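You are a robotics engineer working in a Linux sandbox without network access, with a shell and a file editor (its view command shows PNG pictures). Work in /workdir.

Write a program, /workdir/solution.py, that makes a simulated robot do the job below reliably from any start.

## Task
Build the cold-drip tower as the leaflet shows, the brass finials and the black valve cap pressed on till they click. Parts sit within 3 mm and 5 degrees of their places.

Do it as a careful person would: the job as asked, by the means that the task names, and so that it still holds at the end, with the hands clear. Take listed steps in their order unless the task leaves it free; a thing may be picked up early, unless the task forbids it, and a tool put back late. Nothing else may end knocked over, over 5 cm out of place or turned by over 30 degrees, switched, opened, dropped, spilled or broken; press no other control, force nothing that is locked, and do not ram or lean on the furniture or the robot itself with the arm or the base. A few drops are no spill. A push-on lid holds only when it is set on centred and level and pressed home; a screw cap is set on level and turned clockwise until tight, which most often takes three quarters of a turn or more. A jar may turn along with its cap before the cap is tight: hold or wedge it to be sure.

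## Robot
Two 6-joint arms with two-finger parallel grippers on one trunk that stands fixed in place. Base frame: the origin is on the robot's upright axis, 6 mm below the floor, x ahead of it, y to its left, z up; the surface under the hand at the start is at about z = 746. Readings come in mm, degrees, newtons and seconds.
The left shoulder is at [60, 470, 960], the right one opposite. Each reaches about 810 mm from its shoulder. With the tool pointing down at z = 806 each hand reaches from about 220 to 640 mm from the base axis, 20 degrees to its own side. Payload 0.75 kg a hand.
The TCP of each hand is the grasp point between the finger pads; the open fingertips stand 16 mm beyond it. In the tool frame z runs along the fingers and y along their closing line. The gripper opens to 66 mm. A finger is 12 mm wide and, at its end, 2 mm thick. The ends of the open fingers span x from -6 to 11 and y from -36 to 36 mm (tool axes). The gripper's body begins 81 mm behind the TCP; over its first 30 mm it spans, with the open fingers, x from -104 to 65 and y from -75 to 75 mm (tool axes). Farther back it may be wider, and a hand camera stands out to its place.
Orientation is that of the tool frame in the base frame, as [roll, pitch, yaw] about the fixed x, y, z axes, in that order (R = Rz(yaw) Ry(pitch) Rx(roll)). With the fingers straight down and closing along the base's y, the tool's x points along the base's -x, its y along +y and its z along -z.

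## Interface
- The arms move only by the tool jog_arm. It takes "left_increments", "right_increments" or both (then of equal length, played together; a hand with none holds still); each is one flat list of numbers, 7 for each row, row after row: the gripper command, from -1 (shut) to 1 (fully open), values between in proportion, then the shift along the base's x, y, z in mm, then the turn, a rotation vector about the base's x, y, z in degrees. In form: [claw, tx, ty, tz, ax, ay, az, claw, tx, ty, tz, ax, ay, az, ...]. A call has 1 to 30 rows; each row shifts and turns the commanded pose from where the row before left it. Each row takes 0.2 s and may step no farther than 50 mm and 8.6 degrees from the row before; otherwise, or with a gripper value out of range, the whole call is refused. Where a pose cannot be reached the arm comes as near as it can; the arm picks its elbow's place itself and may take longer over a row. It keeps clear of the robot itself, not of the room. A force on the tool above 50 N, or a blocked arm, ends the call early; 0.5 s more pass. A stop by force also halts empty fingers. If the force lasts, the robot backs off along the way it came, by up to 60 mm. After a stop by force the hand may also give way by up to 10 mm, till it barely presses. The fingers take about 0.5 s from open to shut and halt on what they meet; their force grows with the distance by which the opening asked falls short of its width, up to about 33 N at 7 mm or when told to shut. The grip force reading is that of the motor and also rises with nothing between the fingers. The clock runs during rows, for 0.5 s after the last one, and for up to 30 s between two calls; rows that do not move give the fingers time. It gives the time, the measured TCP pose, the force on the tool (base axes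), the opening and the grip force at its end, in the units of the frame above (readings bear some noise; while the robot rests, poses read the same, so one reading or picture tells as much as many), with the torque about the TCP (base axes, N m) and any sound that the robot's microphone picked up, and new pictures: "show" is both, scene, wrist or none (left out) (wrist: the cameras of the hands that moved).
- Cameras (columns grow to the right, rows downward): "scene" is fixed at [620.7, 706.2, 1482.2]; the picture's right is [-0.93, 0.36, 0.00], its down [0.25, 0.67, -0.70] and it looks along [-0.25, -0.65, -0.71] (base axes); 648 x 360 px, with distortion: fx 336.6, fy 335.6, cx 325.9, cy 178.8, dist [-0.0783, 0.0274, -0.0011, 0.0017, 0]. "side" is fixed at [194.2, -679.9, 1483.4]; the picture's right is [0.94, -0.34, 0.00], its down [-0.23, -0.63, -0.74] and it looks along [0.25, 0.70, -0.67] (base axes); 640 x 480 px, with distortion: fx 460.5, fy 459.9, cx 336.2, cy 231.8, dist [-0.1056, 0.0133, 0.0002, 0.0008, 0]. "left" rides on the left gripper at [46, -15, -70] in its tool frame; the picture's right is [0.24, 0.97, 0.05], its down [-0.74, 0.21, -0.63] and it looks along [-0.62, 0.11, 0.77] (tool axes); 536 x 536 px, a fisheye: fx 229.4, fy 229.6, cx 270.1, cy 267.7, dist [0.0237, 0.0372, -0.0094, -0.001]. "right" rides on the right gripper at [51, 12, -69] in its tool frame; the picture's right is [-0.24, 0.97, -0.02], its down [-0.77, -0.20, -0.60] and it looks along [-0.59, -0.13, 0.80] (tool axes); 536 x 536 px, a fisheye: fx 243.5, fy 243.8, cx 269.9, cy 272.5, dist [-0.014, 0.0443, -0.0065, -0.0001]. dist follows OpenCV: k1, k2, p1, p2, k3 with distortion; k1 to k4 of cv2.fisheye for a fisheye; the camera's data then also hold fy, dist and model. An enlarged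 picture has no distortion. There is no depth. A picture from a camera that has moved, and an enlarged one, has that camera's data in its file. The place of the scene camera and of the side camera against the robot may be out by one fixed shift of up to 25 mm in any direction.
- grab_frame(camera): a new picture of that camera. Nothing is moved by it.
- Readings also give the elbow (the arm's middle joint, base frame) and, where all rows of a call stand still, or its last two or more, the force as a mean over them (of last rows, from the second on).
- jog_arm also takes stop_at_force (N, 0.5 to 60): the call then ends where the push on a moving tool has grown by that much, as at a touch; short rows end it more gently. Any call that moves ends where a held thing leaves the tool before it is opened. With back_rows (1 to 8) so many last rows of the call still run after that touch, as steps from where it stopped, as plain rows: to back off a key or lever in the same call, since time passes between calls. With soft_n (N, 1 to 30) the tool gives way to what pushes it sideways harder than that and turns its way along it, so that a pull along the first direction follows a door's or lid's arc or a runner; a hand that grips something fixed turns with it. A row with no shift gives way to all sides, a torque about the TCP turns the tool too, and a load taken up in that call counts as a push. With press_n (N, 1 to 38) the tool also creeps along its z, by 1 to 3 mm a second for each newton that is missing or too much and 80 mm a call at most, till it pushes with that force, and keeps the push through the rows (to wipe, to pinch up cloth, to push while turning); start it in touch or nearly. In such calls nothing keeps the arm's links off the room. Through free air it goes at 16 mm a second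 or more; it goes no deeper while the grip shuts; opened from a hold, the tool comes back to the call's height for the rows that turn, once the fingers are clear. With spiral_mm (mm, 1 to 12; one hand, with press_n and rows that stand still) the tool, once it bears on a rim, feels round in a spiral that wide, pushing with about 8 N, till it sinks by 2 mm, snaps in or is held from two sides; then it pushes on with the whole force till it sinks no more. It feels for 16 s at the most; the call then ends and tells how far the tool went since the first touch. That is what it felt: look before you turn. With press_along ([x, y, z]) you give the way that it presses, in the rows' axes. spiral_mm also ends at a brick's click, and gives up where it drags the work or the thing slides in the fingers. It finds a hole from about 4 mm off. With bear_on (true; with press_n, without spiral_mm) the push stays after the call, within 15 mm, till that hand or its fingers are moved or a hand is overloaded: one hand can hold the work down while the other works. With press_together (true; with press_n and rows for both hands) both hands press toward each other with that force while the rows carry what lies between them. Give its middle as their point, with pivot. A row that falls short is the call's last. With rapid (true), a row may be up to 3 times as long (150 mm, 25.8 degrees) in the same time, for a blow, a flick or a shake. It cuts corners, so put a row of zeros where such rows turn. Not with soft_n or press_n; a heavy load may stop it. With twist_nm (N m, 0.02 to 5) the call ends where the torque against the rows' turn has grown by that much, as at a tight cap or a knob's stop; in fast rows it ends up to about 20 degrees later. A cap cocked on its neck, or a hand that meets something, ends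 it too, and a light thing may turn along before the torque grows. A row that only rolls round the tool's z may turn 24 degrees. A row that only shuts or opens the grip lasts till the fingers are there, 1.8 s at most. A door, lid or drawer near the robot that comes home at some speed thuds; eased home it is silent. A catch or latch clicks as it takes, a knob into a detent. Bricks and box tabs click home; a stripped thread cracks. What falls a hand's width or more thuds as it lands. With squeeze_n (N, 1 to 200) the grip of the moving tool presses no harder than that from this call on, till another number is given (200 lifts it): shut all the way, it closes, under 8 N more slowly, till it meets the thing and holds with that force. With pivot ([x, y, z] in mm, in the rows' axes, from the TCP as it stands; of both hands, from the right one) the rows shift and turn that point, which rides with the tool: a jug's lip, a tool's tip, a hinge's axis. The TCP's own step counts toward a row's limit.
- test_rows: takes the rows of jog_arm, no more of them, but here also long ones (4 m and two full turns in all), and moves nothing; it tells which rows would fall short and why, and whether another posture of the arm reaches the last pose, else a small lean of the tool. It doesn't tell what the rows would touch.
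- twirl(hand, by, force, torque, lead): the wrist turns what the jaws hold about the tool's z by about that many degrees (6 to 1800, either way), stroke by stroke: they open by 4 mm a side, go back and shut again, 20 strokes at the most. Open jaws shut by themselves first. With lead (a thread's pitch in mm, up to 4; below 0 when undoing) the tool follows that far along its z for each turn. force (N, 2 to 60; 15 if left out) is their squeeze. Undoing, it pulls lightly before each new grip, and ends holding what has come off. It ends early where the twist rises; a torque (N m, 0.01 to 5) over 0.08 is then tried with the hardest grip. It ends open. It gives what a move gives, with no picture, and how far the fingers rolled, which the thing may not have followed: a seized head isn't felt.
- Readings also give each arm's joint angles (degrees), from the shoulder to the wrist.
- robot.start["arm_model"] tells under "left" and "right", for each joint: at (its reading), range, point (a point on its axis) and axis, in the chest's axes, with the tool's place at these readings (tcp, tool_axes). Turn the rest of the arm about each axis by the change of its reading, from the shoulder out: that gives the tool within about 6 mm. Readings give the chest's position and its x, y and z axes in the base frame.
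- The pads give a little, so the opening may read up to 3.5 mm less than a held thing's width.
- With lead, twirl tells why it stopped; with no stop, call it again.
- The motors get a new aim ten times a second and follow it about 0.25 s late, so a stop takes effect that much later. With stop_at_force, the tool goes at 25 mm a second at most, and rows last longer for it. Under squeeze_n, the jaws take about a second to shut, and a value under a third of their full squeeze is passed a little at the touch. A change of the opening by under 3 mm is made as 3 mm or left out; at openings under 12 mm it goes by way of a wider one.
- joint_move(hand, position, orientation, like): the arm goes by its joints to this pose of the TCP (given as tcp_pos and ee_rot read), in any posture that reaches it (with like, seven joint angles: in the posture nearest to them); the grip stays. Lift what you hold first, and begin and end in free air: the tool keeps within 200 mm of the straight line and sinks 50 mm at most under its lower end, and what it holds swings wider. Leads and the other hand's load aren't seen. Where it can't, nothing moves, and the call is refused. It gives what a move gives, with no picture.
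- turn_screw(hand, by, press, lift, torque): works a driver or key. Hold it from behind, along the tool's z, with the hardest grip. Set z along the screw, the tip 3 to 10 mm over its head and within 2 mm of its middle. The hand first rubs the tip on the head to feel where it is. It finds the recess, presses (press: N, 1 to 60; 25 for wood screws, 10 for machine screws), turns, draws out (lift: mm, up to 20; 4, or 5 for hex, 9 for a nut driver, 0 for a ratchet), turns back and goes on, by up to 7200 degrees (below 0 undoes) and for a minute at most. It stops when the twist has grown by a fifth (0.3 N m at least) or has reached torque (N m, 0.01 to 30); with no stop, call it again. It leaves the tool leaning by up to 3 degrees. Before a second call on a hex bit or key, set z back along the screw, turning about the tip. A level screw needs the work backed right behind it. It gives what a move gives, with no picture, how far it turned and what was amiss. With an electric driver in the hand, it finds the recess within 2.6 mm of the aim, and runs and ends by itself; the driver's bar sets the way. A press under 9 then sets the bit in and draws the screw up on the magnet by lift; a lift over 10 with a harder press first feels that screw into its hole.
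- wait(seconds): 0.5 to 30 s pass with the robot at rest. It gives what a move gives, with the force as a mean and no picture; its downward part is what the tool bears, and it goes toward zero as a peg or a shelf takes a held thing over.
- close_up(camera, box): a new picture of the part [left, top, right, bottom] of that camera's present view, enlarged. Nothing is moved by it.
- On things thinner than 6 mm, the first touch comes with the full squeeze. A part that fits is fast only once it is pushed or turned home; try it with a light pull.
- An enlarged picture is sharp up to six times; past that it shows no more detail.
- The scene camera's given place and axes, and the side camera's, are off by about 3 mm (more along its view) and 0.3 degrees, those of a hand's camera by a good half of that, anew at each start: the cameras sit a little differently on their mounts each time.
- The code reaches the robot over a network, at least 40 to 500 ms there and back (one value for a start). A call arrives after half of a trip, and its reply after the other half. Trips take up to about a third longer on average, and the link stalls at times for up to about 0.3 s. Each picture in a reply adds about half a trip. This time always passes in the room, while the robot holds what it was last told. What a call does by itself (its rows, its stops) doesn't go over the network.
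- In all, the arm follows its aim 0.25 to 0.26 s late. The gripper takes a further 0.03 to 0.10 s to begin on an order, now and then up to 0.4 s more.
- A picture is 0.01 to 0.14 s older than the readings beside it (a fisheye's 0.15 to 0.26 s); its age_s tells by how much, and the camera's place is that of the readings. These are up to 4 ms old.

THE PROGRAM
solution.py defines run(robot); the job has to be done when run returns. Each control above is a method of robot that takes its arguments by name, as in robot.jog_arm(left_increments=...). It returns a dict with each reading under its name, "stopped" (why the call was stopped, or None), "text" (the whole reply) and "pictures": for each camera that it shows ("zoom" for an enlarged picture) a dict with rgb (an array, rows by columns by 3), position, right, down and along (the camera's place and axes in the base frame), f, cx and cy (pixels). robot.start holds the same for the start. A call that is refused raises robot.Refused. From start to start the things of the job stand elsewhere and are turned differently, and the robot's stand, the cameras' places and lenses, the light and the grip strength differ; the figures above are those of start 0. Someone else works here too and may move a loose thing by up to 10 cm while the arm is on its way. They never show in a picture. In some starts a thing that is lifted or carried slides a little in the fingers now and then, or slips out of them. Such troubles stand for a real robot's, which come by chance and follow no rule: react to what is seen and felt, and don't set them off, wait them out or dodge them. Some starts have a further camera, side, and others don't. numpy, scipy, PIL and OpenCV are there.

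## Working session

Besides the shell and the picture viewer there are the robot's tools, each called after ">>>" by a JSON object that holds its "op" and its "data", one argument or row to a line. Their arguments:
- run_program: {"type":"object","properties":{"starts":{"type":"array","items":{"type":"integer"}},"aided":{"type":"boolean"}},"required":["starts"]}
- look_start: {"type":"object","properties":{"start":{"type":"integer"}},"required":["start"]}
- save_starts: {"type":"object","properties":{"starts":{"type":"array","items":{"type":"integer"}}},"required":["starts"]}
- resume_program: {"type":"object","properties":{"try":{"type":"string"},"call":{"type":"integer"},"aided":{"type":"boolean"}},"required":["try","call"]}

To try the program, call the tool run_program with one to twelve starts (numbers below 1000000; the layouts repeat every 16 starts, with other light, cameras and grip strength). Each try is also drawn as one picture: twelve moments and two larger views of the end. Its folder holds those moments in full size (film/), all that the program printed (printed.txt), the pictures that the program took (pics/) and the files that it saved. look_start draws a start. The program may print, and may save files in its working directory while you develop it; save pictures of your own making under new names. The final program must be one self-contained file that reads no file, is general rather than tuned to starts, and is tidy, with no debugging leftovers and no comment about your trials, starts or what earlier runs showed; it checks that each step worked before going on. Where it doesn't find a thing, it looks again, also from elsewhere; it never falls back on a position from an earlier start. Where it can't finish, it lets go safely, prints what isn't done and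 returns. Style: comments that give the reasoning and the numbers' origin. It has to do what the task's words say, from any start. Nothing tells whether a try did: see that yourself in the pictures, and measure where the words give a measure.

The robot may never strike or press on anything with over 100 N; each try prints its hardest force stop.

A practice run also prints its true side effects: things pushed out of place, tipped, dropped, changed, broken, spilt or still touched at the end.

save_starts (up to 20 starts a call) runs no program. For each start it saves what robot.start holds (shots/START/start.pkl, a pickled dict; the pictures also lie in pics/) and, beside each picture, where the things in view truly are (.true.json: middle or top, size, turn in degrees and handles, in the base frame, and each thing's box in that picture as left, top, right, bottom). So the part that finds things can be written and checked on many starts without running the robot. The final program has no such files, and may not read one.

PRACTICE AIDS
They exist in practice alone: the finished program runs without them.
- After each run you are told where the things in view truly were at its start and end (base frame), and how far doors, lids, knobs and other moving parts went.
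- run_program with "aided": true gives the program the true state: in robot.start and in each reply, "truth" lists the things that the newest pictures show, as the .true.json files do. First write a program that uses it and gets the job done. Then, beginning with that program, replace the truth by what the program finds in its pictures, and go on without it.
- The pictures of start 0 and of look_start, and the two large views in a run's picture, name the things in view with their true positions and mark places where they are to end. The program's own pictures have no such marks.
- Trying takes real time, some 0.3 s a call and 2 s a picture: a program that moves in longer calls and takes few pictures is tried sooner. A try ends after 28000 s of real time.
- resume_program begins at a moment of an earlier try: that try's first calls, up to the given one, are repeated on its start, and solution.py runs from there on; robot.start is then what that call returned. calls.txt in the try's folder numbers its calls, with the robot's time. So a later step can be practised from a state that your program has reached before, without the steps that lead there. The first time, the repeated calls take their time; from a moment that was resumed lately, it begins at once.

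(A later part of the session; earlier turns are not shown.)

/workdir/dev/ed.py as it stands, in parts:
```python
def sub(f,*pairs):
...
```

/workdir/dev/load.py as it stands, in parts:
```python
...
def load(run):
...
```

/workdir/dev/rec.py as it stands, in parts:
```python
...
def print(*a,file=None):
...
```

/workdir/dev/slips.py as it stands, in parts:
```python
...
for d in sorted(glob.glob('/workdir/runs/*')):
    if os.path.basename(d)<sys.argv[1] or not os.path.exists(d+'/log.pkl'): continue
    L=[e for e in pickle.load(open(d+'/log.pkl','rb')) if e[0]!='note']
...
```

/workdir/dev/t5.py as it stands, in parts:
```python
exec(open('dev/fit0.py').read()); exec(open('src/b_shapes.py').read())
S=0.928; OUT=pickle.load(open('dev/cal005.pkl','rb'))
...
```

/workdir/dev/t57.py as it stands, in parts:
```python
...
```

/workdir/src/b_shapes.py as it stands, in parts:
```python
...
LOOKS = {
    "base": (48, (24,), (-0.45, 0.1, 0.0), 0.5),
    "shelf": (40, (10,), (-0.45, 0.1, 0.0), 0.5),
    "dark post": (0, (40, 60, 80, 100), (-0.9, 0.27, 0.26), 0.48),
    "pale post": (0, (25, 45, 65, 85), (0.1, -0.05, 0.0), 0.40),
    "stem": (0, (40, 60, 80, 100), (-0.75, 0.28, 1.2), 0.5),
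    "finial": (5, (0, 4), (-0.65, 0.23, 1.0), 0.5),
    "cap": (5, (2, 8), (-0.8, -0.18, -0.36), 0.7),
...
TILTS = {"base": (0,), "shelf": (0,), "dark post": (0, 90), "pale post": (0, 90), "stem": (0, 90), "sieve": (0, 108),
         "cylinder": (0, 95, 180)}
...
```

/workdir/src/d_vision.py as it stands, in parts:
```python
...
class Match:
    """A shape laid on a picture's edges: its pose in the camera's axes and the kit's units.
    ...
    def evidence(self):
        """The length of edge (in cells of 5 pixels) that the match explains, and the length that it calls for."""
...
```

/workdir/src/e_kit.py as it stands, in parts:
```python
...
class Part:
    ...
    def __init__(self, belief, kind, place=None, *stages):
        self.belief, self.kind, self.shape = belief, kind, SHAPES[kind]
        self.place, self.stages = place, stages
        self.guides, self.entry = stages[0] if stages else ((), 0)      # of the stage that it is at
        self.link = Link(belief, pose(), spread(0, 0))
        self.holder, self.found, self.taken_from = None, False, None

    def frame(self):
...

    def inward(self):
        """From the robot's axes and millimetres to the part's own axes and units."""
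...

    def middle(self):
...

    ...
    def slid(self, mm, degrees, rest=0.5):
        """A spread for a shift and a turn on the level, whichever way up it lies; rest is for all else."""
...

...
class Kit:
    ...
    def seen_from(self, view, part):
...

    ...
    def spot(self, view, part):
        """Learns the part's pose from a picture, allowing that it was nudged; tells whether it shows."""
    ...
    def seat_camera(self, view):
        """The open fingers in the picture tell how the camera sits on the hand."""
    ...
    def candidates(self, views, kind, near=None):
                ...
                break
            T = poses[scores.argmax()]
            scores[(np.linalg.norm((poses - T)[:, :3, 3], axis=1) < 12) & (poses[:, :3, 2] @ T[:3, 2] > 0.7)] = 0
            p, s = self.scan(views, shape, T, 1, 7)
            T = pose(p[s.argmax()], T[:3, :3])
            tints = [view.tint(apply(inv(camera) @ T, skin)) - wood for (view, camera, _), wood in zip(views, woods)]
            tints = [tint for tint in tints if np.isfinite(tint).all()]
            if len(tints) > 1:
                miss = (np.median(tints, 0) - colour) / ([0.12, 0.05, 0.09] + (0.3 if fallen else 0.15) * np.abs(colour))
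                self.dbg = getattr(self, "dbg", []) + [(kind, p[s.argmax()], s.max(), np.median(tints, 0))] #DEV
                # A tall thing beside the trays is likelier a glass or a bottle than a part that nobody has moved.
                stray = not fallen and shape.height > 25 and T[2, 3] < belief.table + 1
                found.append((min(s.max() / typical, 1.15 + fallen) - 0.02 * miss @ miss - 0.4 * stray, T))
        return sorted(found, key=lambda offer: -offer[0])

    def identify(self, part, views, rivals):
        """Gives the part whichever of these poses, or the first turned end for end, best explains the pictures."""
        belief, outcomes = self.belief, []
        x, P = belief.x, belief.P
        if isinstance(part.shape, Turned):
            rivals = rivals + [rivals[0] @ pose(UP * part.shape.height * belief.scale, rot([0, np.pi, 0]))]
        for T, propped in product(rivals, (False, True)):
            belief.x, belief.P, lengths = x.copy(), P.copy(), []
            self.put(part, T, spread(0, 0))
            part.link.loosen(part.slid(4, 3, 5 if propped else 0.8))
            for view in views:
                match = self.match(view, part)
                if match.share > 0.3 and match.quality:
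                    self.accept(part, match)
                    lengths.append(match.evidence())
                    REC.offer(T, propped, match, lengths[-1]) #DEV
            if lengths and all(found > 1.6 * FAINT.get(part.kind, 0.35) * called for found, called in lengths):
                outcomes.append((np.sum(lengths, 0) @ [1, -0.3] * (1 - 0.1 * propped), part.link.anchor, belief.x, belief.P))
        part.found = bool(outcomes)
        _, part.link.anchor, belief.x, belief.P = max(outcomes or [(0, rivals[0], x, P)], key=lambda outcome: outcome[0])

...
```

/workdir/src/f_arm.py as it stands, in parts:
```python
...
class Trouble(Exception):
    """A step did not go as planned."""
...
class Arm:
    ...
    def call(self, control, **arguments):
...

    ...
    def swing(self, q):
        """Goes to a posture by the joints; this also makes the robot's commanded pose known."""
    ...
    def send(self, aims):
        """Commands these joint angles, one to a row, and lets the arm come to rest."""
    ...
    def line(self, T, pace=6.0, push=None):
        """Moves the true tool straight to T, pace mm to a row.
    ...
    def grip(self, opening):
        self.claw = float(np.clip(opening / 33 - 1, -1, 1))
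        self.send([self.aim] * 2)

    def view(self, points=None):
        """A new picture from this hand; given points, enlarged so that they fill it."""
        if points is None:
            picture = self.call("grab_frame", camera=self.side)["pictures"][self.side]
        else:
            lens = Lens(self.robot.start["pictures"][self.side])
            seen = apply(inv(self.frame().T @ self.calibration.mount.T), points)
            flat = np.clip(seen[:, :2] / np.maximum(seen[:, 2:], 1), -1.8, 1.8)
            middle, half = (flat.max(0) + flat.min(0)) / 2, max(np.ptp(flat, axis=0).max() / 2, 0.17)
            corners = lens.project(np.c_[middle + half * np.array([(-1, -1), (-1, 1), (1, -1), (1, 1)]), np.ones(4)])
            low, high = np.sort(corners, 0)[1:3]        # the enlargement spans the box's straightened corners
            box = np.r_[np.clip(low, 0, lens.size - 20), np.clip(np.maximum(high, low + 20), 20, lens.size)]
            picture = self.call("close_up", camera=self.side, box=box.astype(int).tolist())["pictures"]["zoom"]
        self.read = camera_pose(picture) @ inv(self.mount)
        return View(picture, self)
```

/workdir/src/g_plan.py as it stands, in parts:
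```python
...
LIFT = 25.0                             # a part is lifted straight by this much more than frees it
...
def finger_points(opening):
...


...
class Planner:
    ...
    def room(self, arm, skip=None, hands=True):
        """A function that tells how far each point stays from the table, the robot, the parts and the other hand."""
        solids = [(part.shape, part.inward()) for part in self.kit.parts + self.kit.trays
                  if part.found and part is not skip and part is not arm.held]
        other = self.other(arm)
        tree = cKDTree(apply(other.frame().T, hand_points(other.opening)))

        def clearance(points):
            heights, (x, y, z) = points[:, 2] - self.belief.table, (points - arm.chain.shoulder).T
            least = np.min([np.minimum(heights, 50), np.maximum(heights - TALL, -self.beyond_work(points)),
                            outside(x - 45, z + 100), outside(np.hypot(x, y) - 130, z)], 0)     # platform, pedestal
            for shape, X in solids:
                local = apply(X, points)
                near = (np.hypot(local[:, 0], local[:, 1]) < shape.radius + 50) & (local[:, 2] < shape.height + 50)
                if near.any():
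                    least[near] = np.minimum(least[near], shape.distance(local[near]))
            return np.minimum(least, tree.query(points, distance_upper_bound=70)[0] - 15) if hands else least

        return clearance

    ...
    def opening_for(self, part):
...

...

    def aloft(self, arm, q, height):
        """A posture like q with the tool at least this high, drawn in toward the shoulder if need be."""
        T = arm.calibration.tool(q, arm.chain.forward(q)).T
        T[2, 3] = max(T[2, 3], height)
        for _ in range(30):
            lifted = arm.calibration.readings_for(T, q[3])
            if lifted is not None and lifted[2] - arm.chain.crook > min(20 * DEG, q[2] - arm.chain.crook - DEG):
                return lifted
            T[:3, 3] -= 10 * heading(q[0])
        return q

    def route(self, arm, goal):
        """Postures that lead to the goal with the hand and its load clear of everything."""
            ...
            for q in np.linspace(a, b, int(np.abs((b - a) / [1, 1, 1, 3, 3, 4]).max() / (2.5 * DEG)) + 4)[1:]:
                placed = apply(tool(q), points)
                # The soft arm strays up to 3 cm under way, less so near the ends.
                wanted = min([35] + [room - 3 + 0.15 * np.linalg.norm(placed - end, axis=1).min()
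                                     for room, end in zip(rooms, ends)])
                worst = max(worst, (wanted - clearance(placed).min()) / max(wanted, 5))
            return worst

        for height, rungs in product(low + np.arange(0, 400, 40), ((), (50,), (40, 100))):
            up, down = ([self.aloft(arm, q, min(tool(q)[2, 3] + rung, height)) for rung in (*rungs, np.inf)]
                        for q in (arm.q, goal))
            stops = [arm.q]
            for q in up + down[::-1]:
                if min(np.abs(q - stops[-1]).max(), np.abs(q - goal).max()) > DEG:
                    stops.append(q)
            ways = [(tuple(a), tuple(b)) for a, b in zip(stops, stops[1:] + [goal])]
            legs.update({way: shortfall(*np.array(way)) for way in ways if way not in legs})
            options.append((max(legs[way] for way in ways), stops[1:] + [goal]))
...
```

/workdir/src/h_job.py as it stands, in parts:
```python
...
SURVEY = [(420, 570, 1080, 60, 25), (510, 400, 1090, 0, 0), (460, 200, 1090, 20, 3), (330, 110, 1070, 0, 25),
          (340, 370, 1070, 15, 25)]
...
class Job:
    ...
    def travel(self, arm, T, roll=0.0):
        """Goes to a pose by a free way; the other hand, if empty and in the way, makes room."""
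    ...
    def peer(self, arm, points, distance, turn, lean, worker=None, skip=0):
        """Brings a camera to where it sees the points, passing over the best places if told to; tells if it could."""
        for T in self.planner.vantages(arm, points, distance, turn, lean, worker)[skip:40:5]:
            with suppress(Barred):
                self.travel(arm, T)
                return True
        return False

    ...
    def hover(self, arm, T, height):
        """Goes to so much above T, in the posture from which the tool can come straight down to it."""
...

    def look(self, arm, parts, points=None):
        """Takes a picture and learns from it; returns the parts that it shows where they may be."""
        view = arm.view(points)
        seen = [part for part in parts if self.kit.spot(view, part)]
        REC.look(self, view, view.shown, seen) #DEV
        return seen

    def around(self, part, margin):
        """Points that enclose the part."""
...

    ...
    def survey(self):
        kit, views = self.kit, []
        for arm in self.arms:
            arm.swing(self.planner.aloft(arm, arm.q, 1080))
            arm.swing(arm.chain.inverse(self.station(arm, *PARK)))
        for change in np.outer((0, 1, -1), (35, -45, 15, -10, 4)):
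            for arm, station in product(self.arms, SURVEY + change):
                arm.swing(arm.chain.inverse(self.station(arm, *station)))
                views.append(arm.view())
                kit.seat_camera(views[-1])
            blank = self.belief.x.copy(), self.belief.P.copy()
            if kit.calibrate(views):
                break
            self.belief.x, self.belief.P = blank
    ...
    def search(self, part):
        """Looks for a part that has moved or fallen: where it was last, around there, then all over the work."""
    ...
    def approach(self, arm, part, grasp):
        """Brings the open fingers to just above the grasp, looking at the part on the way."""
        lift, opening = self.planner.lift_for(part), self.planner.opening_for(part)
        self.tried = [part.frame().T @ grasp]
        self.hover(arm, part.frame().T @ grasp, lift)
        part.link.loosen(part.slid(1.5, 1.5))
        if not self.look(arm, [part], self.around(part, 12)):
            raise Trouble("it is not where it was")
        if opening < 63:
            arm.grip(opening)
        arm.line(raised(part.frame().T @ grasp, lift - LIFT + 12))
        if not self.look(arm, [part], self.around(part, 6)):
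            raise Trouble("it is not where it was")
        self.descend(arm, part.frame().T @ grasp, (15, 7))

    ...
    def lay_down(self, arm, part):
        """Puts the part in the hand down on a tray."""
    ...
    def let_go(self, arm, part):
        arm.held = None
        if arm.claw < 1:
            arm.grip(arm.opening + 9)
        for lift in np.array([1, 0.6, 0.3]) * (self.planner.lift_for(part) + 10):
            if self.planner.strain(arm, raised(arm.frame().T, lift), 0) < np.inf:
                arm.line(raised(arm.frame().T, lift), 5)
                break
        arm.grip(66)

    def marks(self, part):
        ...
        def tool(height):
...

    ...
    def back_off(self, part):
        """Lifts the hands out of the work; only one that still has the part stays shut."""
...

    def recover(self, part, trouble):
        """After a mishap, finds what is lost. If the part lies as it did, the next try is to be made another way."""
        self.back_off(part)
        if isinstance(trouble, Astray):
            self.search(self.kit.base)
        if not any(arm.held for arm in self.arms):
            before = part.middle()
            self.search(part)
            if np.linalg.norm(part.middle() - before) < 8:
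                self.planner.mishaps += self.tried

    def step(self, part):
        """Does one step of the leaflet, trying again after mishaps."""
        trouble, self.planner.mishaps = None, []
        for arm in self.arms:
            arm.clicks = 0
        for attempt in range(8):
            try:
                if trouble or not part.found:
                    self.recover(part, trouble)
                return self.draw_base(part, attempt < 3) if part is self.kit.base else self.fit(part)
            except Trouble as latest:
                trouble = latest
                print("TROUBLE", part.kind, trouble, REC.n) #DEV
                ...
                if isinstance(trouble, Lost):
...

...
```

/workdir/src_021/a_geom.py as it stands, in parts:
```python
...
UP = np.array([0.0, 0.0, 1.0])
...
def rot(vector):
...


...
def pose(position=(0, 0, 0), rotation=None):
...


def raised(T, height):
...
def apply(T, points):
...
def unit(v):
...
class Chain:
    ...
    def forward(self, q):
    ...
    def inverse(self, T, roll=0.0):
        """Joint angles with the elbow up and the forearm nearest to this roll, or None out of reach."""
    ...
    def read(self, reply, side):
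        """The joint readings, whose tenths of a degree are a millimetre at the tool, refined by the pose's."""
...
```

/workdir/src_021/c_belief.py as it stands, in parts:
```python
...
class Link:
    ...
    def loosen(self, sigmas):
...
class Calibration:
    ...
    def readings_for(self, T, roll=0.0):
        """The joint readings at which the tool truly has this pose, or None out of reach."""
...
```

```bash
cd /workdir && cat > /tmp/e1.py <<'E'
import sys; sys.path.insert(0,'dev')
from ed import sub
sub('src/b_shapes.py','"base": (48, (24,), (-0.45, 0.1, 0.0), 0.5)','"base": (48, (24,), (-0.34, 0.11, 0.0), 0.5)',
 '"shelf": (40, (10,), (-0.45, 0.1, 0.0), 0.5)','"shelf": (40, (10,), (-0.27, 0.04, -0.12), 0.5)',
 '(-0.65, 0.23, 1.0), 0.5)','(-0.57, 0.17, 0.9), 0.47)','(-0.75, 0.28, 1.2), 0.5)','(-0.75, 0.3, 1.1), 0.5)')
sub('src/e_kit.py','(0.3 if fallen else 0.15)','(0.3 if fallen else 0.2)',
 'self.holder, self.found, self.taken_from = None, False, None','self.holder, self.taken_from, self.found, self.identified = None, None, False, False',
 '''    def identify(self, part, views, rivals):''','''    def upturned(self, view, part):
        """Whether the part, turned end for end, would explain the picture about as well."""
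        T, doubt = self.seen_from(view, part).T, np.diag(part.doubt(1.5, 1.5) ** 2)
        kept, flipped = (Match(view, part.shape, U, doubt).search().evidence() @ [1, -0.3]
                         for U in (T, T @ pose(UP * part.shape.height, rot([0, np.pi, 0]))))
        return flipped > 0.95 * kept

    def identify(self, part, views, rivals):''',
 'part.found = bool(outcomes)','part.found = part.identified = bool(outcomes)')
sub('src/f_arm.py','''        if points is None:
            picture = self.call("grab_frame"''','''        time.sleep(0.3)                                 # a picture is up to 0.26 s old, and must be of the arm at rest
        if points is None:
            picture = self.call("grab_frame"''')
sub('src/g_plan.py',
 '''        """A function that tells how far each point stays from the table, the robot, the parts and the other hand."""
        solids = [(part.shape, part.inward()) for part in self.kit.parts + self.kit.trays
                  if part.found and part is not skip and part is not arm.held]''',
 '''        """A function that tells how far each point stays from the table, the robot, the parts and the other hand.

        The hands come and go from above, so there is no room beneath a part of the tower either.
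        """
        solids = [(part.shape, part.inward(), 0 if part.holder is self.kit.base else -np.inf)
                  for part in self.kit.parts + self.kit.trays if part.found and part is not skip and part is not arm.held]''',
 '''            for shape, X in solids:
                local = apply(X, points)''','''            for shape, X, foot in solids:
                local = np.maximum(apply(X, points), [-np.inf, -np.inf, foot])''',
 ('    def aloft(self','        for _ in range(30):'),'''    def aloft(self, arm, q, height, flare=0.0):
        """A posture like q with the tool at least this high, drawn in toward the shoulder if need be.

        With a flare, the tool also moves off from the tower by that share of its rise.
        """
        T = arm.calibration.tool(q, arm.chain.forward(q)).T
        rise = max(height - T[2, 3], 0)
        T[:3, 3] += rise * UP + flare * min(rise, 120) * unit((T - self.kit.base.frame().T)[:3, 3] * [1, 1, 0])
''',
 '''        for height, rungs in product(low + np.arange(0, 400, 40), ((), (50,), (40, 100))):
            up, down = ([self.aloft(arm, q, min(tool(q)[2, 3] + rung, height)) for''','''        ladders = [(0, ()), (0, (50,)), (0, (40, 100)), (0.4, (60,))]
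        for height, (flare, rungs) in product(low + np.arange(0, 400, 40), ladders):
            up, down = ([self.aloft(arm, q, min(tool(q)[2, 3] + rung, height), flare) for''')
sub('src/h_job.py',
 '''                self.travel(arm, T)
                return True''','''                self.travel(arm, T)
                self.open_wide(arm)
                return True''',
 '''    def look(self, arm, parts, points=None):''','''    def open_wide(self, arm):
        if arm.claw < 1 and self.planner.room(arm)(apply(arm.frame().T, finger_points(66))).min() > 12:
            arm.grip(66)

    def look(self, arm, parts, points=None):''',
 ('        for change in np.outer((0, 1, -1)','            blank ='),'''        for change in np.outer((0, 1, -1), (-25, -50, -10, -10, 6)):
            for arm, station in product(self.arms, SURVEY + change):
                q = arm.chain.inverse(self.station(arm, *station))
                if q is not None:
                    with suppress(Barred):
                        arm.swing(q)
                    views.append(arm.view())
                    kit.seat_camera(views[-1])
''',
 ('        self.hover(arm, part.frame().T @ grasp, lift)','        arm.line(raised(part.frame().T @ grasp, lift - LIFT'),'''        arm.grip(opening if opening < 63 else 66)
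        self.hover(arm, part.frame().T @ grasp, lift)
        part.link.loosen(part.slid(1.5, 1.5))
        view = arm.view(self.around(part, 12))
        if not self.kit.spot(view, part):
            REC.look(self, view, view.shown, []) #DEV
            raise Trouble("it is not where it was")
        REC.look(self, view, view.shown, [part]) #DEV
        if 180 in TILTS.get(part.kind, [180]) and not part.identified and self.kit.upturned(view, part):
            raise Trouble("it may lie the other way up")
''',
 '''                break
        arm.grip(66)''','''                break
        self.open_wide(arm)''',
 ('    def recover(self, part, trouble)','        if isinstance(trouble, Astray)'),'''    def recover(self, part, trouble, afresh):
        """After a mishap, finds what is lost. If the part lies as it did, the next try is to be made another way."""
        self.back_off(part)
''',
 '''        if not any(arm.held for arm in self.arms):
            before = part.middle()''','''        if afresh and any(arm.held for arm in self.arms):
            self.lay_down(part.holder, part)
        if not any(arm.held for arm in self.arms):
            before = part.middle()''',
 'self.recover(part, trouble)','self.recover(part, trouble, attempt in (3, 6))')
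E
python3 /tmp/e1.py; sed -n 1,40p src/a_geom.py; grep -n "def unit" -A3 src/a_geom.py; cat dev/build.py
```

```text
from contextlib import suppress
from itertools import combinations, product

import cv2
import numpy as np
from scipy.optimize import linear_sum_assignment
from scipy.spatial import cKDTree
from scipy.spatial.transform import Rotation

DEG = np.pi / 180
UP = np.array([0.0, 0.0, 1.0])


# ---------------------------------------------------------------- poses (4 x 4 matrices, mm)

def rot(vector):
    return cv2.Rodrigues(np.asarray(vector, float))[0]


def rotvec(matrix):
    return Rotation.from_matrix(matrix).as_rotvec()


def pose(position=(0, 0, 0), rotation=None):
    T = np.eye(4)
    T[:3, 3] = position
    if rotation is not None:
        T[:3, :3] = rotation
    return T


def raised(T, height):
    return pose(UP * height) @ T


def turned(T, angle):
    return T @ pose(rotation=rot(UP * angle))


def inv(T):
59:def unit(v):
60-    v = np.asarray(v, float)
61-    return v / np.maximum(np.linalg.norm(v, axis=-1, keepdims=True), 1e-9)
62-
# build.py [stop [run step]]  |  build.py final
import sys,glob,pickle,base64,zlib
s=''.join(open(f).read() for f in sorted(glob.glob('/workdir/src/*.py'))); a=sys.argv[1:]
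if a==['final']: s=''.join(l for l in s.splitlines(True) if not l.rstrip().endswith('#DEV'))
else:
    import os; s+='\nSTOP=%d\nRESUME=None\nDROP=%s\nSEED=%s\n'%(int(a[0] if a else 99),os.environ.get('DROP',0),os.environ.get('SEED',0))
    if len(a)>1:
        b=open(f'/workdir/runs/{a[1]}/state{a[2]}.pkl','rb').read(); print('resume at call',pickle.loads(b)['done'])
        s+='import base64,zlib\nRESUME=zlib.decompress(base64.b64decode(%r))\n'%base64.b64encode(zlib.compress(b))
    s+=open('/workdir/dev/rec.py').read()
compile(s,'s','exec'); open('/workdir/solution.py','w').write(s)
```

```bash
cd /workdir && cat > /tmp/e1.py <<'E'
import sys; sys.path.insert(0,'dev')
from ed import sub
sub('src/a_geom.py','from contextlib import suppress','import time\nfrom contextlib import suppress')
sub('src/f_arm.py','''        self.claw = float(np.clip(opening / 33 - 1, -1, 1))
        self.send([self.aim] * 2)''','''        before, self.claw = self.claw, float(np.clip(opening / 33 - 1, -1, 1))
        if self.claw != before:
            self.send([self.aim] * 2)''')
sub('src/h_job.py','if arm.claw < 1 and self.planner.room(arm)','if not arm.held and self.planner.room(arm)')
E
python3 /tmp/e1.py; cat >> dev/t57.py <<'E'
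    arm.opening=P.opening_for(part); g=arm.calibration.readings_for(raised(T,40),0)
    print([arm.chain.forward(q)[:3,3].round() for q in P.route(arm,g)])
E
python3 dev/t57.py | grep -v "^[0-9]* \["; python3 dev/build.py 99 022_start42 19
```

```text
022_start34 1.8772993143352221 left [370.3  201.84 752.77] [ 0.2  -0.17 -0.97]
[array([ 363.,  248., 1053.]), array([368., 226., 873.]), array([373., 204., 813.])]
022_start37 2.687310412776071 left [374.67  88.76 765.34] [ 0.43 -0.25 -0.87]
[array([364., 127., 904.]), array([367., 120., 884.]), array([375.,  98., 824.])]
resume at call 735
```

>>> {"op": "resume_program", "data": {
  "try": "022_start42",
  "call": 735,
  "aided": true
}}

```text
start 42: the program ran to its end; ended at 1609 s after 141 calls; force stops 0; side effects: none; picture: runs/023_start42/film.png
truly, at the start (base frame, mm): drip tower base middle [515.0, -5.0, 748.0], turned -77.0 degrees; dark post middle [678.0, 383.0, 812.0], turned -59.0 degrees; pale post middle [603.0, 412.0, 815.0], turned 88.0 degrees; dark post middle [675.0, 324.0, 812.0], turned -14.0 degrees; pale post middle [615.0, 299.0, 815.0], turned 153.0 degrees; dark post middle [672.0, 265.0, 812.0], turned 20.0 degrees; pale post middle [586.0, 255.0, 815.0], turned 112.0 degrees; tower shelf middle [488.0, 327.0, 771.0], turned -49.0 degrees; tower shelf middle [448.0, -348.0, 771.0], turned -82.0 degrees; drip carafe middle [615.0, -293.0, 794.0], turned -108.0 degrees; grounds cylinder middle [489.0, -161.0, 790.0], turned -119.0 degrees; drip sieve middle [666.0, 174.0, 783.0], turned 112.0 degrees; shower dish middle [568.0, -398.0, 762.0], turned 30.0 degrees; water tank middle [597.0, -154.0, 798.0], turned 60.0 degrees; valve stem middle [594.0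, 221.0, 801.0], turned -130.0 degrees; tank lid middle [391.0, -175.0, 761.0], turned -171.0 degrees
truly, at the end (base frame, mm): drip tower base middle [471.0, 22.0, 748.0], turned -75.0 degrees; dark post middle [522.0, 36.0, 817.0], turned -112.0 degrees; pale post middle [523.0, 40.0, 937.0], turned 36.0 degrees; dark post middle [436.0, -51.0, 817.0], turned -60.0 degrees; pale post middle [405.0, 75.0, 937.0], turned 125.0 degrees; dark post middle [404.0, 68.0, 817.0], turned 1.0 degrees; pale post middle [434.0, -38.0, 936.0], turned 76.0 degrees; tower shelf middle [471.0, 22.0, 868.0], turned -75.0 degrees; tower shelf middle [472.0, 32.0, 982.0], turned -77.0 degrees; drip carafe middle [454.0, 17.0, 798.0], turned -75.0 degrees; grounds cylinder middle [454.0, 17.0, 894.0], turned -103.0 degrees; drip sieve middle [454.0, 17.0, 891.0], turned 58.0 degrees; shower dish middle [453.0, 16.0, 935.0], turned 73.0 degrees; water tank middle [455.0, 27.0, 1020.0], turned 80.0 degrees; valve stem middle [455.0, 27.0, 1038.0], turned 175.0 degrees; tank lid middle [455.0, 26.0, 1068.0], turned -97.0 degrees
[]
step 19 real 453
```

```bash
cd /workdir && cut -c1-130 runs/023_start42/trace.txt | head -90
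```

```text
== step 0 call 737
== step 19 call 737
cap right lean 45 cost 4.7 inf
  route shortfall 0.30 [24.  5.]
   #741 r cap q72 s100 u2 d2.5
TROUBLE cap it may lie the other way up 741
   offer [ 493.4 -479.8  736.3] [0. 0. 1.] 73 73 75 72 73 70 77 63
   #749 r cap q64 s100 u2 d0.2
   #750 r cap q64 s100 u2 d0.3
  found [ 494.6 -479.8  754.3] [ 0.  0. -1.]
cap None None cost inf 17.6
   #753 r cap q74 s100 u0 d0.7
   #755 r cap q75 s100 u0 d0.2
  at grasp [ 1.8 -1.2  0.8]
  opening 24.6 of 25.8
   #761 r cap q79 s75 u3 d2.8
  route shortfall 0.71 [16. 38.]
  refused 763 it found no way there; nothing moved
  barred
  refused 766 it found no way there; nothing moved
TROUBLE cap it found no way there; nothing moved 766
   #767 r cap q74 s78 u0 d0.7
  refused 769 it found no way there; nothing moved
  barred
  refused 770 it found no way there; nothing moved
TROUBLE cap it found no way there; nothing moved 770
   #771 r cap q70 s75 u0 d0.2
  refused 773 it found no way there; nothing moved
  barred
  refused 774 it found no way there; nothing moved
TROUBLE cap it found no way there; nothing moved 774
   #775 r cap q70 s83 u0 d0.6
   #779 r cap q65 s70 u1 d0.6
  laid [ 421.1 -258.8  764.9] [ 0.9  0.5 -0. ] [ 1.4 -0.6  0.4]
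TROUBLE cap it has turned in the fingers 785
   offer [ 421.1 -258.8  764.9] [ 0.9  0.5 -0. ] 87 86 82 84 62 72 67 64
   #788 r cap q81 s100 u0 d0.1
   #789 r cap q81 s100 u0 d0.2
  found [ 417.5 -259.1  764.4] [ 0.9  0.5 -0. ]
cap right lean 54 cost 0.6 inf
   #792 r cap q89 s100 u1 d1.1
   #794 r cap q89 s100 u4 d0.4
  at grasp [0.2 0.3 0.4]
  opening 24.3 of 25.8
   #800 r cap q94 s72 u0 d0.2
   #805 r lid q0 s0 u0 d0.0!, stem q0 s0 u0 d0.0!, cap q0 s0 u0 d0.0!
   #806 l lid q18 s48 u6 d2.8!, stem q18 s15 u10 d2.3!, cap q18 s39 u7 d6.8!
TROUBLE cap it does not show at its place 806
   #807 r cap q0 s0 u0 d0.0!
  route shortfall 0.75 [-16.  38.]
   #815 r cap q91 s72 u0 d0.5
  laid [ 428.3 -253.1  751.7] [-0. -0.  1.] [0.3 0.2 0.2]
   offer [ 428.3 -253.1  751.7] [-0. -0.  1.] 81 69 76 76 59 60 48 55
   #824 r cap q80 s100 u0 d0.3
   #825 r cap q63 s100 u0 d0.2
  found [ 428.7 -253.2  751.8] [-0.  0.  1.]
cap right lean 45 cost 2.9 inf
   #828 r cap q78 s100 u2 d1.9
   #830 r cap q84 s100 u1 d1.6W
  at grasp [0.3 2.2 0.3]
  opening 24.3 of 25.8
   #836 r cap q87 s73 u0 d0.8
   #843 r lid q78 s88 u38 d10.2, stem q68 s25 u1 d0.2, cap q82 s73 u0 d0.8
   #844 l lid q78 s55 u4 d1.2, stem q81 s23 u0 d2.7W, cap q91 s66 u7 d1.0
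  miss [-2.4 -8.2 28.9] tilt [-0.1 -0. ]
   #846 r lid q80 s67 u19 d2.6, stem q75 s24 u0 d0.1, cap q85 s73 u0 d0.1
   #847 l lid q75 s55 u3 d0.5, stem q76 s24 u23 d0.6, cap q87 s64 u1 d0.2
  near [ 0.6 -0.2  1.8]
  down 6 [-0.5  0.5 -0.2] [5.3 7.3 2.7]
  down 0 [-0.9 -1.4  2. ] [ 0.7  1.1 -0.7]
  in [-0.3  1.4  1.8] [-3.1 -4.9 -0.7]
   #856 l lid q74 s50 u1 d1.0, stem q0 s4 u0 d0.0!, cap q86 s100 u0 d1.6
   #857 r lid q83 s62 u1 d0.5, stem q0 s2 u0 d0.0!, cap q71 s100 u0 d0.3
  left at [ 0.5 -0.5  1.4  0.5 -0.2  0. ]
   #860 l cap q67 s100 u1 d0.2
  press l 0 [0.2 1.3 1.4] [ 5.2 -5.7  3.8] 0
  press l 4 [1.2 0.6 1. ] [-1.2  0.6  6.6] 0
  press l 8 [ 0.4 -0.1  0.4] [-0.4  0.1 14.2] 0
  press l 12 [-1.1 -0.9  0.1] [ 0.6 -0.2 20.3] 0
  press l 16 [-2.   0.1  0.2] [-1.9  2.5 19.1] 0
  press l 20 [-1.  -0.6 -1.1] [-1.7  2.  22. ] 1
The tower is built.
```

View /workdir/runs/023_start42/film.png

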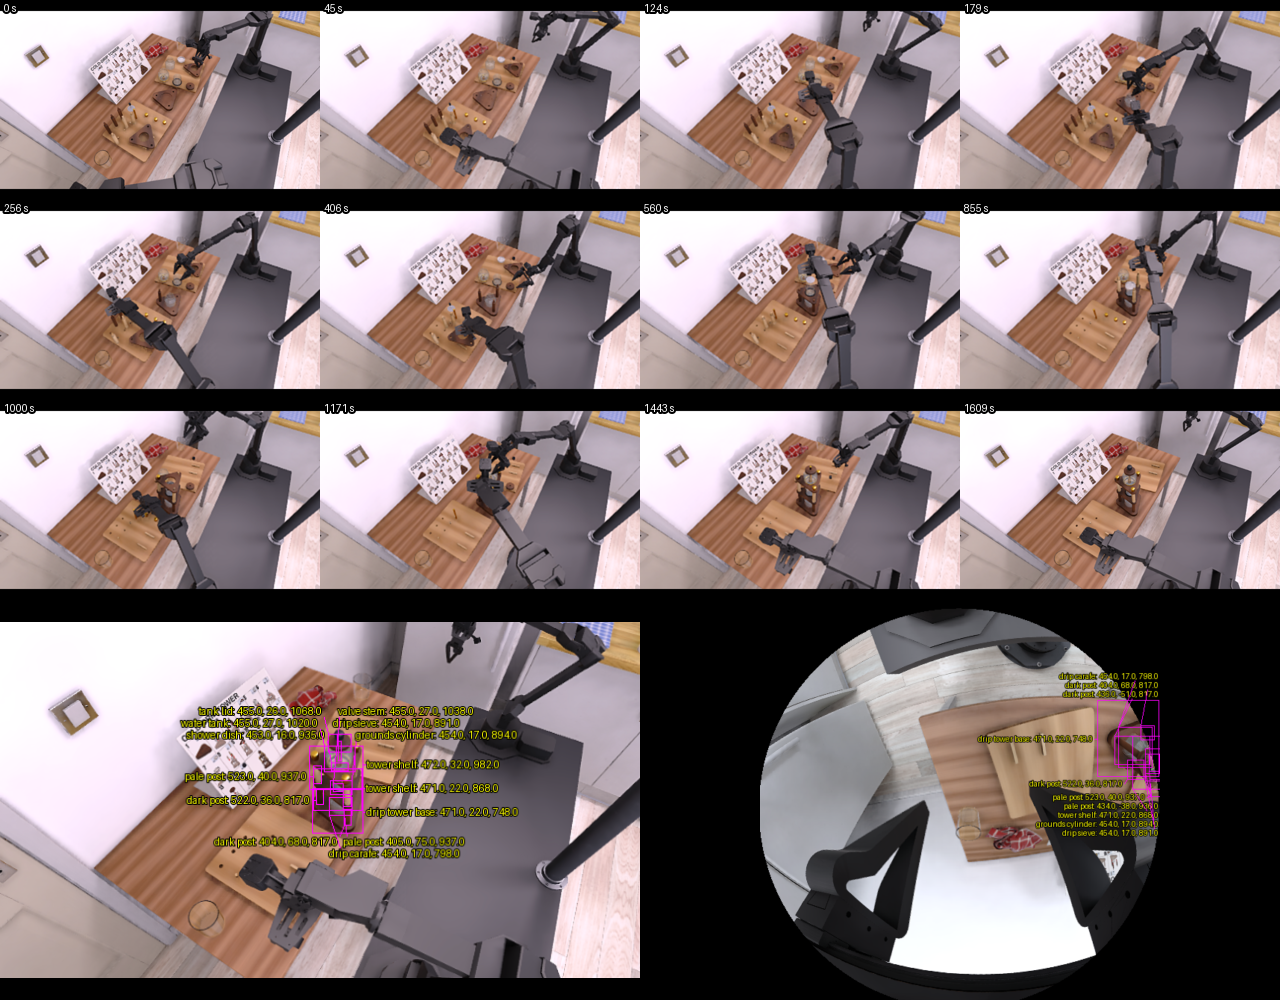

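```bash
cd /workdir && cat > dev/calls.py <<'E'
# calls.py RUN from to [offset]
exec(open('/workdir/dev/rp.py').read())
L=[e for e in load(sys.argv[1]) if e[0]!='note']; o=int(sys.argv[4]) if len(sys.argv)>4 else 0
for n in range(int(sys.argv[2]),int(sys.argv[3])+1):
    c,k,r,_=L[n-o]; s=k.get('hand') or k.get('camera') or list(k)[0].split('_')[0]
    if c in('jog_arm','joint_move'): print(n,c[:5],s[0],len(k.get(s+'_increments',[]))//7,np.round(r.get(s+'_tcp_pos',k.get('position'))),np.round(r.get(s+'_joint angles',k.get('like')))[[0,1,3,4,5,6]],np.round(r.get(s+'_ft_force',0)),r.get(s+'_grip_width'),(r.get('stopped') or ('' if 'time' in r else r['text']))[:60],'SHORT' if 'short' in r['text'] else '')
    else: print(n,c,s[0])
E
python3 dev/calls.py 023_start42 759 815 735
```

```text
Traceback (most recent call last):
  File "/workdir/dev/calls.py", line 5, in <module>
    c,k,r,_=L[n-o]; s=k.get('hand') or k.get('camera') or list(k)[0].split('_')[0]
    ^^^^^^^
ValueError: not enough values to unpack (expected 4, got 3)
```

```bash
cd /workdir && sed -i 's/c,k,r,_=L\[n-o\]/c,k,r=L[n-o][:3]/' dev/calls.py; python3 dev/calls.py 023_start42 759 815 735; sed -n 64,150p src/a_geom.py
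```

```text
759 close_up r
760 jog_a r 20 [ 489. -503.  873.] [ -9.   8. 130. -95.  -9. -96.] [ 0. -0. -2.] 24.6  
761 joint r 0 [ 558. -553.  885.] [  -2.   18.  112.  -63.   21. -110.] 0 None it found no way there; nothing moved 
762 joint l 0 [ 300.  480. 1101.] [ -3. -29. 110.   1.  88.  -3.] [ 3. -1.  0.] 65.9  
763 jog_a r 18 [ 490. -496.  975.] [  -9.   -4.  122. -151.  -24.  -38.] [ 1. -1. -2.] 24.6  
764 joint r 0 [ 620. -537. 1081.] [  -2.    7.  104. -105.   13.  -65.] 0 None it found no way there; nothing moved 
765 close_up r
766 jog_a r 7 [ 488. -494.  996.] [  -8.   -7.  120. -155.  -28.  -34.] [ 2. -0. -3.] 24.6  
767 joint r 0 [ 625. -515. 1068.] [  -2.    8.  104. -108.    7.  -64.] 0 None it found no way there; nothing moved 
768 joint r 0 [ 625. -515. 1068.] [  -2.    8.  104. -108.    7.  -64.] 0 None it found no way there; nothing moved 
769 close_up r
770 jog_a r 7 [ 487. -493. 1015.] [  -8.   -8.  118. -158.  -32.  -31.] [ 1.  0. -3.] 24.6  
771 joint r 0 [ 630. -507. 1093.] [  -2.    7.  102. -110.    4.  -60.] 0 None it found no way there; nothing moved 
772 joint r 0 [ 630. -507. 1093.] [  -2.    7.  102. -110.    4.  -60.] 0 None it found no way there; nothing moved 
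773 close_up r
774 jog_a r 7 [ 486. -492. 1038.] [  -8.  -10.  114. -160.  -37.  -28.] [-1. -0. -2.] 24.6  
775 jog_a r 30 [ 459. -245.  903.] [ 18.  15. 134. -43. -42. -10.] [ 1. -0.  2.] 24.6  
776 jog_a r 14 [ 429. -280.  812.] [ 28.  24. 142.   4. -44.  -2.] [0. 1. 1.] 24.6  
777 close_up r
778 jog_a r 10 [ 430. -281.  790.] [ 30.  31. 142.   7. -53.  -3.] [-0. -0.  3.] 24.6  
779 jog_a r 7 [ 428. -280.  778.] [ 30.  34. 141.   7. -55.  -3.] [-1. -1.  2.] 24.6  
780 jog_a r 8 [ 430. -282.  770.] [ 30.  36. 141.   7. -56.  -3.] [-2. -3.  7.] 24.6  
781 jog_a r 4 [ 430. -282.  768.] [ 30.  36. 140.   7. -56.  -3.] [-2. -2.  3.] 33.5  
782 jog_a r 15 [ 429. -282.  825.] [ 30.  22. 143.   8. -44.  -3.] [ 2.  1. -4.] 33.5  
783 jog_a r 4 [ 429. -282.  825.] [ 30.  21. 143.   8. -44.  -3.] [ 1.  0. -4.] 65.6  
784 joint r 0 [ 433. -309.  932.] [ 12.  10. 106.  26.  60. -86.] [ 1.  0. -2.] 65.6  
785 close_up r
786 joint r 0 [ 373. -246.  924.] [ 43.   7. 110. -17.  59.  76.] [ 3.  3. -0.] 65.6  
787 close_up r
788 jog_a r 4 [ 373. -246.  924.] [ 43.   7. 110. -17.  59.  76.] [ 1.  2. -0.] 35.6  
789 joint r 0 [ 431. -252.  820.] [ 28.  52.  60.   6. 104.  -2.] [-5. -3.  1.] 35.6  
790 close_up r
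791 jog_a r 5 [ 430. -252.  806.] [ 28.  53.  62.   6. 102.  -3.] [2. 1. 1.] 35.6  
792 close_up r
793 jog_a r 8 [ 431. -251.  791.] [ 28.  55.  61.   6. 100.  -3.] [-4. -2.  1.] 35.6  
794 jog_a r 6 [ 430. -252.  783.] [ 28.  56.  62.   5. 100.  -3.] [ 1. -0.  2.] 35.6  
795 jog_a r 7 [ 430. -251.  775.] [28. 57. 61.  6. 99. -2.] [-6. -3.  1.] 35.6  
796 jog_a r 4 [ 430. -251.  775.] [28. 57. 61.  6. 99. -2.] [-5. -3.  1.] 24.3  
797 jog_a r 13 [ 429. -251.  816.] [ 28.  52.  62.   6. 103.  -2.] [ 1.  1. -2.] 24.3  
798 close_up r
799 joint l 0 [ 378.  132. 1196.] [ 45. -11.  92.   6.  43.  -8.] [-1.  2. -2.] 65.9  
800 jog_a r 24 [ 422. -255.  986.] [ 28.  40.  51.   7. 126.  -1.] [ 3.  2. -1.] 24.3  SHORT
801 jog_a r 22 [ 542.   32. 1000.] [ 44.  40.  58.  17.  29. -17.] [ 3. -1.  3.] 24.3  
802 jog_a r 13 [546.  35. 998.] [ 44.  40.  60.  20.  24. -18.] [ 4.  0. 13.] 24.3  
803 close_up r
804 close_up l
805 close_up r
806 jog_a r 14 [ 574.  110. 1007.] [ 45.  60.  29.  31.  24. -16.] [5. 3. 4.] 24.3 stopped in row 8 (right hand): the arm was blocked (hand on  SHORT
807 jog_a r 11 [ 544.   82. 1149.] [45. 48. 24. 21. 38. -6.] [7. 6. 1.] 24.3  
808 jog_a r 25 [ 423. -264. 1144.] [ 34. -19. 109. -16.  39.  19.] [2. 1. 0.] 24.3  
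809 joint r 0 [ 440. -216. 1050.] [ 35.  -8. 116.  -5.  21.  11.] [ 0. -0.  2.] 24.3  
810 joint r 0 [ 448. -203.  961.] [ 34.   2. 124.   5.   2.   4.] [ 0. -0.  2.] 24.3  
811 joint r 0 [ 444. -221.  878.] [ 35.  12. 131.  14. -17.  -3.] [1. 0. 2.] 24.3  
812 joint r 0 [ 430. -274.  808.] [ 35.  23. 139.  26. -35. -11.] [2. 1. 2.] 24.3  
813 close_up r
814 jog_a r 9 [ 430. -274.  788.] [ 35.  27. 138.  24. -39.  -8.] [-3. -1.  2.] 24.3  
815 jog_a r 7 [ 430. -275.  776.] [ 35.  30. 138.  23. -41.  -8.] [ 0. -2.  3.] 24.3  

def heading(angle):
    return np.array([np.cos(angle), np.sin(angle), 0.0])


def wrap(angle, period=2 * np.pi):
    return (angle + period / 2) % period - period / 2


def tool_rotation(azimuth, lean):
    """Fingers leaning from straight down toward the azimuth, closing level, camera beneath."""
    z = heading(azimuth) * np.sin(lean) - UP * np.cos(lean)
    y = heading(azimuth + np.pi / 2)
    return np.column_stack([np.cross(y, z), y, z])


# ---------------------------------------------------------------- kinematics

class Chain:
    """One arm's six joints; link lengths are taken from the robot's own arm model."""

    def __init__(self, start, side):
        model = start["arm_model"][side]
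        points = np.array(model["point"]) + np.round(start["chest position"])
        used = [0, 1, 3, 4, 5, 6]                       # the third reading is a dummy joint
        mirror = np.sign(model["axis"][0][2])           # the left arm counts its rolls backward
        self.signs = np.array([mirror, 1, 1, mirror, 1, mirror])
        self.limits = np.array(model["range"])[used] * DEG
        self.shoulder = points[1]
        self.upper = np.linalg.norm(points[3] - points[1])
        self.fore = np.linalg.norm(points[5] - points[3])
        self.hand = np.linalg.norm(np.array(model["tcp"]) - model["point"][5])
        self.crook = np.arctan2(60, 300)                # the upper arm's kink, from the same model

    def frames(self, q):
        """Each joint's point and axis, and the tool's pose."""
        R1 = rot([0, 0, q[0]])
        elbow = self.shoulder + R1 @ rot([0, q[1] + self.crook, 0]) @ UP * self.upper
        R3 = R1 @ rot([0, q[1] + q[2], 0])
        wrist = elbow + R3[:, 2] * self.fore
        R4 = R3 @ rot([0, 0, q[3]])
        R6 = R4 @ rot([0, q[4], 0]) @ rot([0, 0, q[5]])
        points = np.array([self.shoulder, self.shoulder, elbow, wrist, wrist, wrist])
        axes = np.array([UP, R1[:, 1], R1[:, 1], R3[:, 2], R4[:, 1], R6[:, 2]])
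        return points, axes, pose(wrist + R6[:, 2] * self.hand, R6)

    def forward(self, q):
        return self.frames(q)[2]

    def jacobian(self, q):
        """The tool's twist (its own axes) for each joint's turn."""
        points, axes, T = self.frames(q)
        return np.hstack([np.cross(axes, T[:3, 3] - points) @ T[:3, :3], axes @ T[:3, :3]]).T

    def inverse(self, T, roll=0.0):
        """Joint angles with the elbow up and the forearm nearest to this roll, or None out of reach."""
        d = T[:3, 3] - T[:3, 2] * self.hand - self.shoulder
        reach = np.linalg.norm(d)
        cosine = (reach ** 2 - self.upper ** 2 - self.fore ** 2) / (2 * self.upper * self.fore)
        if abs(cosine) >= 1:
            return None
        bend = np.arccos(cosine)
        q1 = np.arctan2(d[1], d[0])
        q2 = (np.arctan2(np.hypot(d[0], d[1]), d[2]) - self.crook
              - np.arctan2(self.fore * np.sin(bend), self.upper + self.fore * cosine))
        q3 = bend + self.crook
        W = (rot([0, 0, q1]) @ rot([0, q2 + q3, 0])).T @ T[:3, :3]
        q4 = roll + wrap(np.arctan2(W[1, 2], W[0, 2]) - roll, np.pi)
        W = rot([0, 0, -q4]) @ W
        return np.array([q1, q2, q3, q4, np.arctan2(W[0, 2], W[2, 2]), np.arctan2(W[1, 0], W[1, 1])])

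    def read(self, reply, side):
        """The joint readings, whose tenths of a degree are a millimetre at the tool, refined by the pose's."""
        q = np.delete(reply[side + "_joint angles"], 2) * self.signs * DEG
        units = np.r_[np.full(3, DEG), np.ones(3)]
        J, miss = units[:, None] * self.jacobian(q), units * between(self.forward(q), read_pose(reply, side))
        return q + np.linalg.solve(J.T @ J + np.eye(6), J.T @ miss)


def read_pose(reply, side):
    turn = Rotation.from_euler("xyz", reply[side + "_ee_rot"], degrees=True)
    return pose(reply[side + "_tcp_pos"], turn.as_matrix())


# ---------------------------------------------------------------- cameras

def camera_pose(picture):
```

```bash
cd /workdir && cat > /tmp/a.py <<'E'
exec(open('/workdir/dev/rp.py').read())
L=[e for e in load('023_start42') if e[0]!='note']
for n in (800,806): r=L[n-735][2]; print(r['text'][:420].replace('\n',' | '), r['stopped'], [k for k in r if not k.startswith(('left','right'))])
print(L[0][2]['arm_model']['right']['range'])
import glob
for r in sorted(glob.glob('/workdir/runs/02[0-2]_start*')):
    A=pickle.load(open(r+'/log.pkl','rb')); L=[e for e in A if e[0]!='note']
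    s=[(n,e[2]['text'][:150].split('\n')[0]) for n,e in enumerate(L) if n and 'short' in e[2].get('text','') and e[0]=='jog_arm']
    if s: print(r[-11:],len(s),s[:2])
E
python3 /tmp/a.py
```

```text
time: 1465.6 | left_tcp_pos: [379.3, 131.5, 1197.8] | left_ee_rot: [178.2, 55.9, 128.1] | left_ft_force: [-0.8, 0.3, -1.3] | left_torque: [0.05, 0.07, 0.01] | left_grip_width: 65.9 | left_finger_force: 0.0 | left_joint angles: [45.0, -10.6, 0.0, 92.2, 5.7, 42.7, -8.1] | left_elbow: [62.0, 468.1, 1266.2] | right_tcp_pos: [421.8, -255.3, 986.2] | right_ee_rot: [171.1, -36.0, -146.0] | right_ft_force: [2.9, 2.2, -1.1] | right_torque: [0.01, -0 None ['stopped', 'text', 'time', 'chest position', 'chest axes', 'truth', 'pictures']
time: 1478.4 | left_tcp_pos: [379.0, 131.3, 1197.8] | left_ee_rot: [178.2, 55.9, 128.1] | left_ft_force: [0.4, 0.1, 0.1] | left_torque: [0.1, 0.04, -0.01] | left_grip_width: 65.9 | left_finger_force: 0.0 | left_joint angles: [45.0, -10.6, 0.0, 92.2, 5.9, 42.7, -8.3] | left_elbow: [62.0, 468.1, 1266.2] | right_tcp_pos: [574.2, 109.5, 1006.7] | right_ee_rot: [138.0, 65.0, -166.9] | right_ft_force: [5.4, 3.4, 4.4] | right_torque: [-0.19, 0.53, stopped in row 8 (right hand): the arm was blocked (hand on something outside); the commanded pose is now the measured one ['stopped', 'text', 'time', 'chest position', 'chest axes', 'heard', 'stops so far', 'stopped in row 8 (right hand)', 'truth', 'pictures']
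[[-175.0, 175.0], [-104.0, 70.0], [0.0, 0.0], [2.0, 178.0], [-175.0, 175.0], [-105.0, 126.0], [-175.0, 175.0]]
021_start14 1 [(189, 'time: 373.0')]
/021_start6 1 [(313, 'time: 552.3')]
```

```bash
cd /workdir && cat > /tmp/a.py <<'E'
exec(open('/workdir/dev/rp.py').read())
for r,n in (('023_start42',65),('021_start14',189),('021_start6',313)):
    L=[e for e in load(r) if e[0]!='note']
    print([l for l in L[n][2]['text'].split('\n') if 'short' in l])
E
python3 /tmp/a.py
```

```text
['right hand out of reach, approached as far as the arm can: row 11 (row 11: joint 5 at its end (1 is at the shoulder); short by 15.0 mm and 0.0 degrees)']
['left hand out of reach, approached as far as the arm can: row 26 (row 26: the arm is stretched; short by 10.0 mm and 1.0 degrees)']
['left hand out of reach, approached as far as the arm can: row 3 (row 3: the arm is stretched; short by 7.0 mm and 4.0 degrees)']
```

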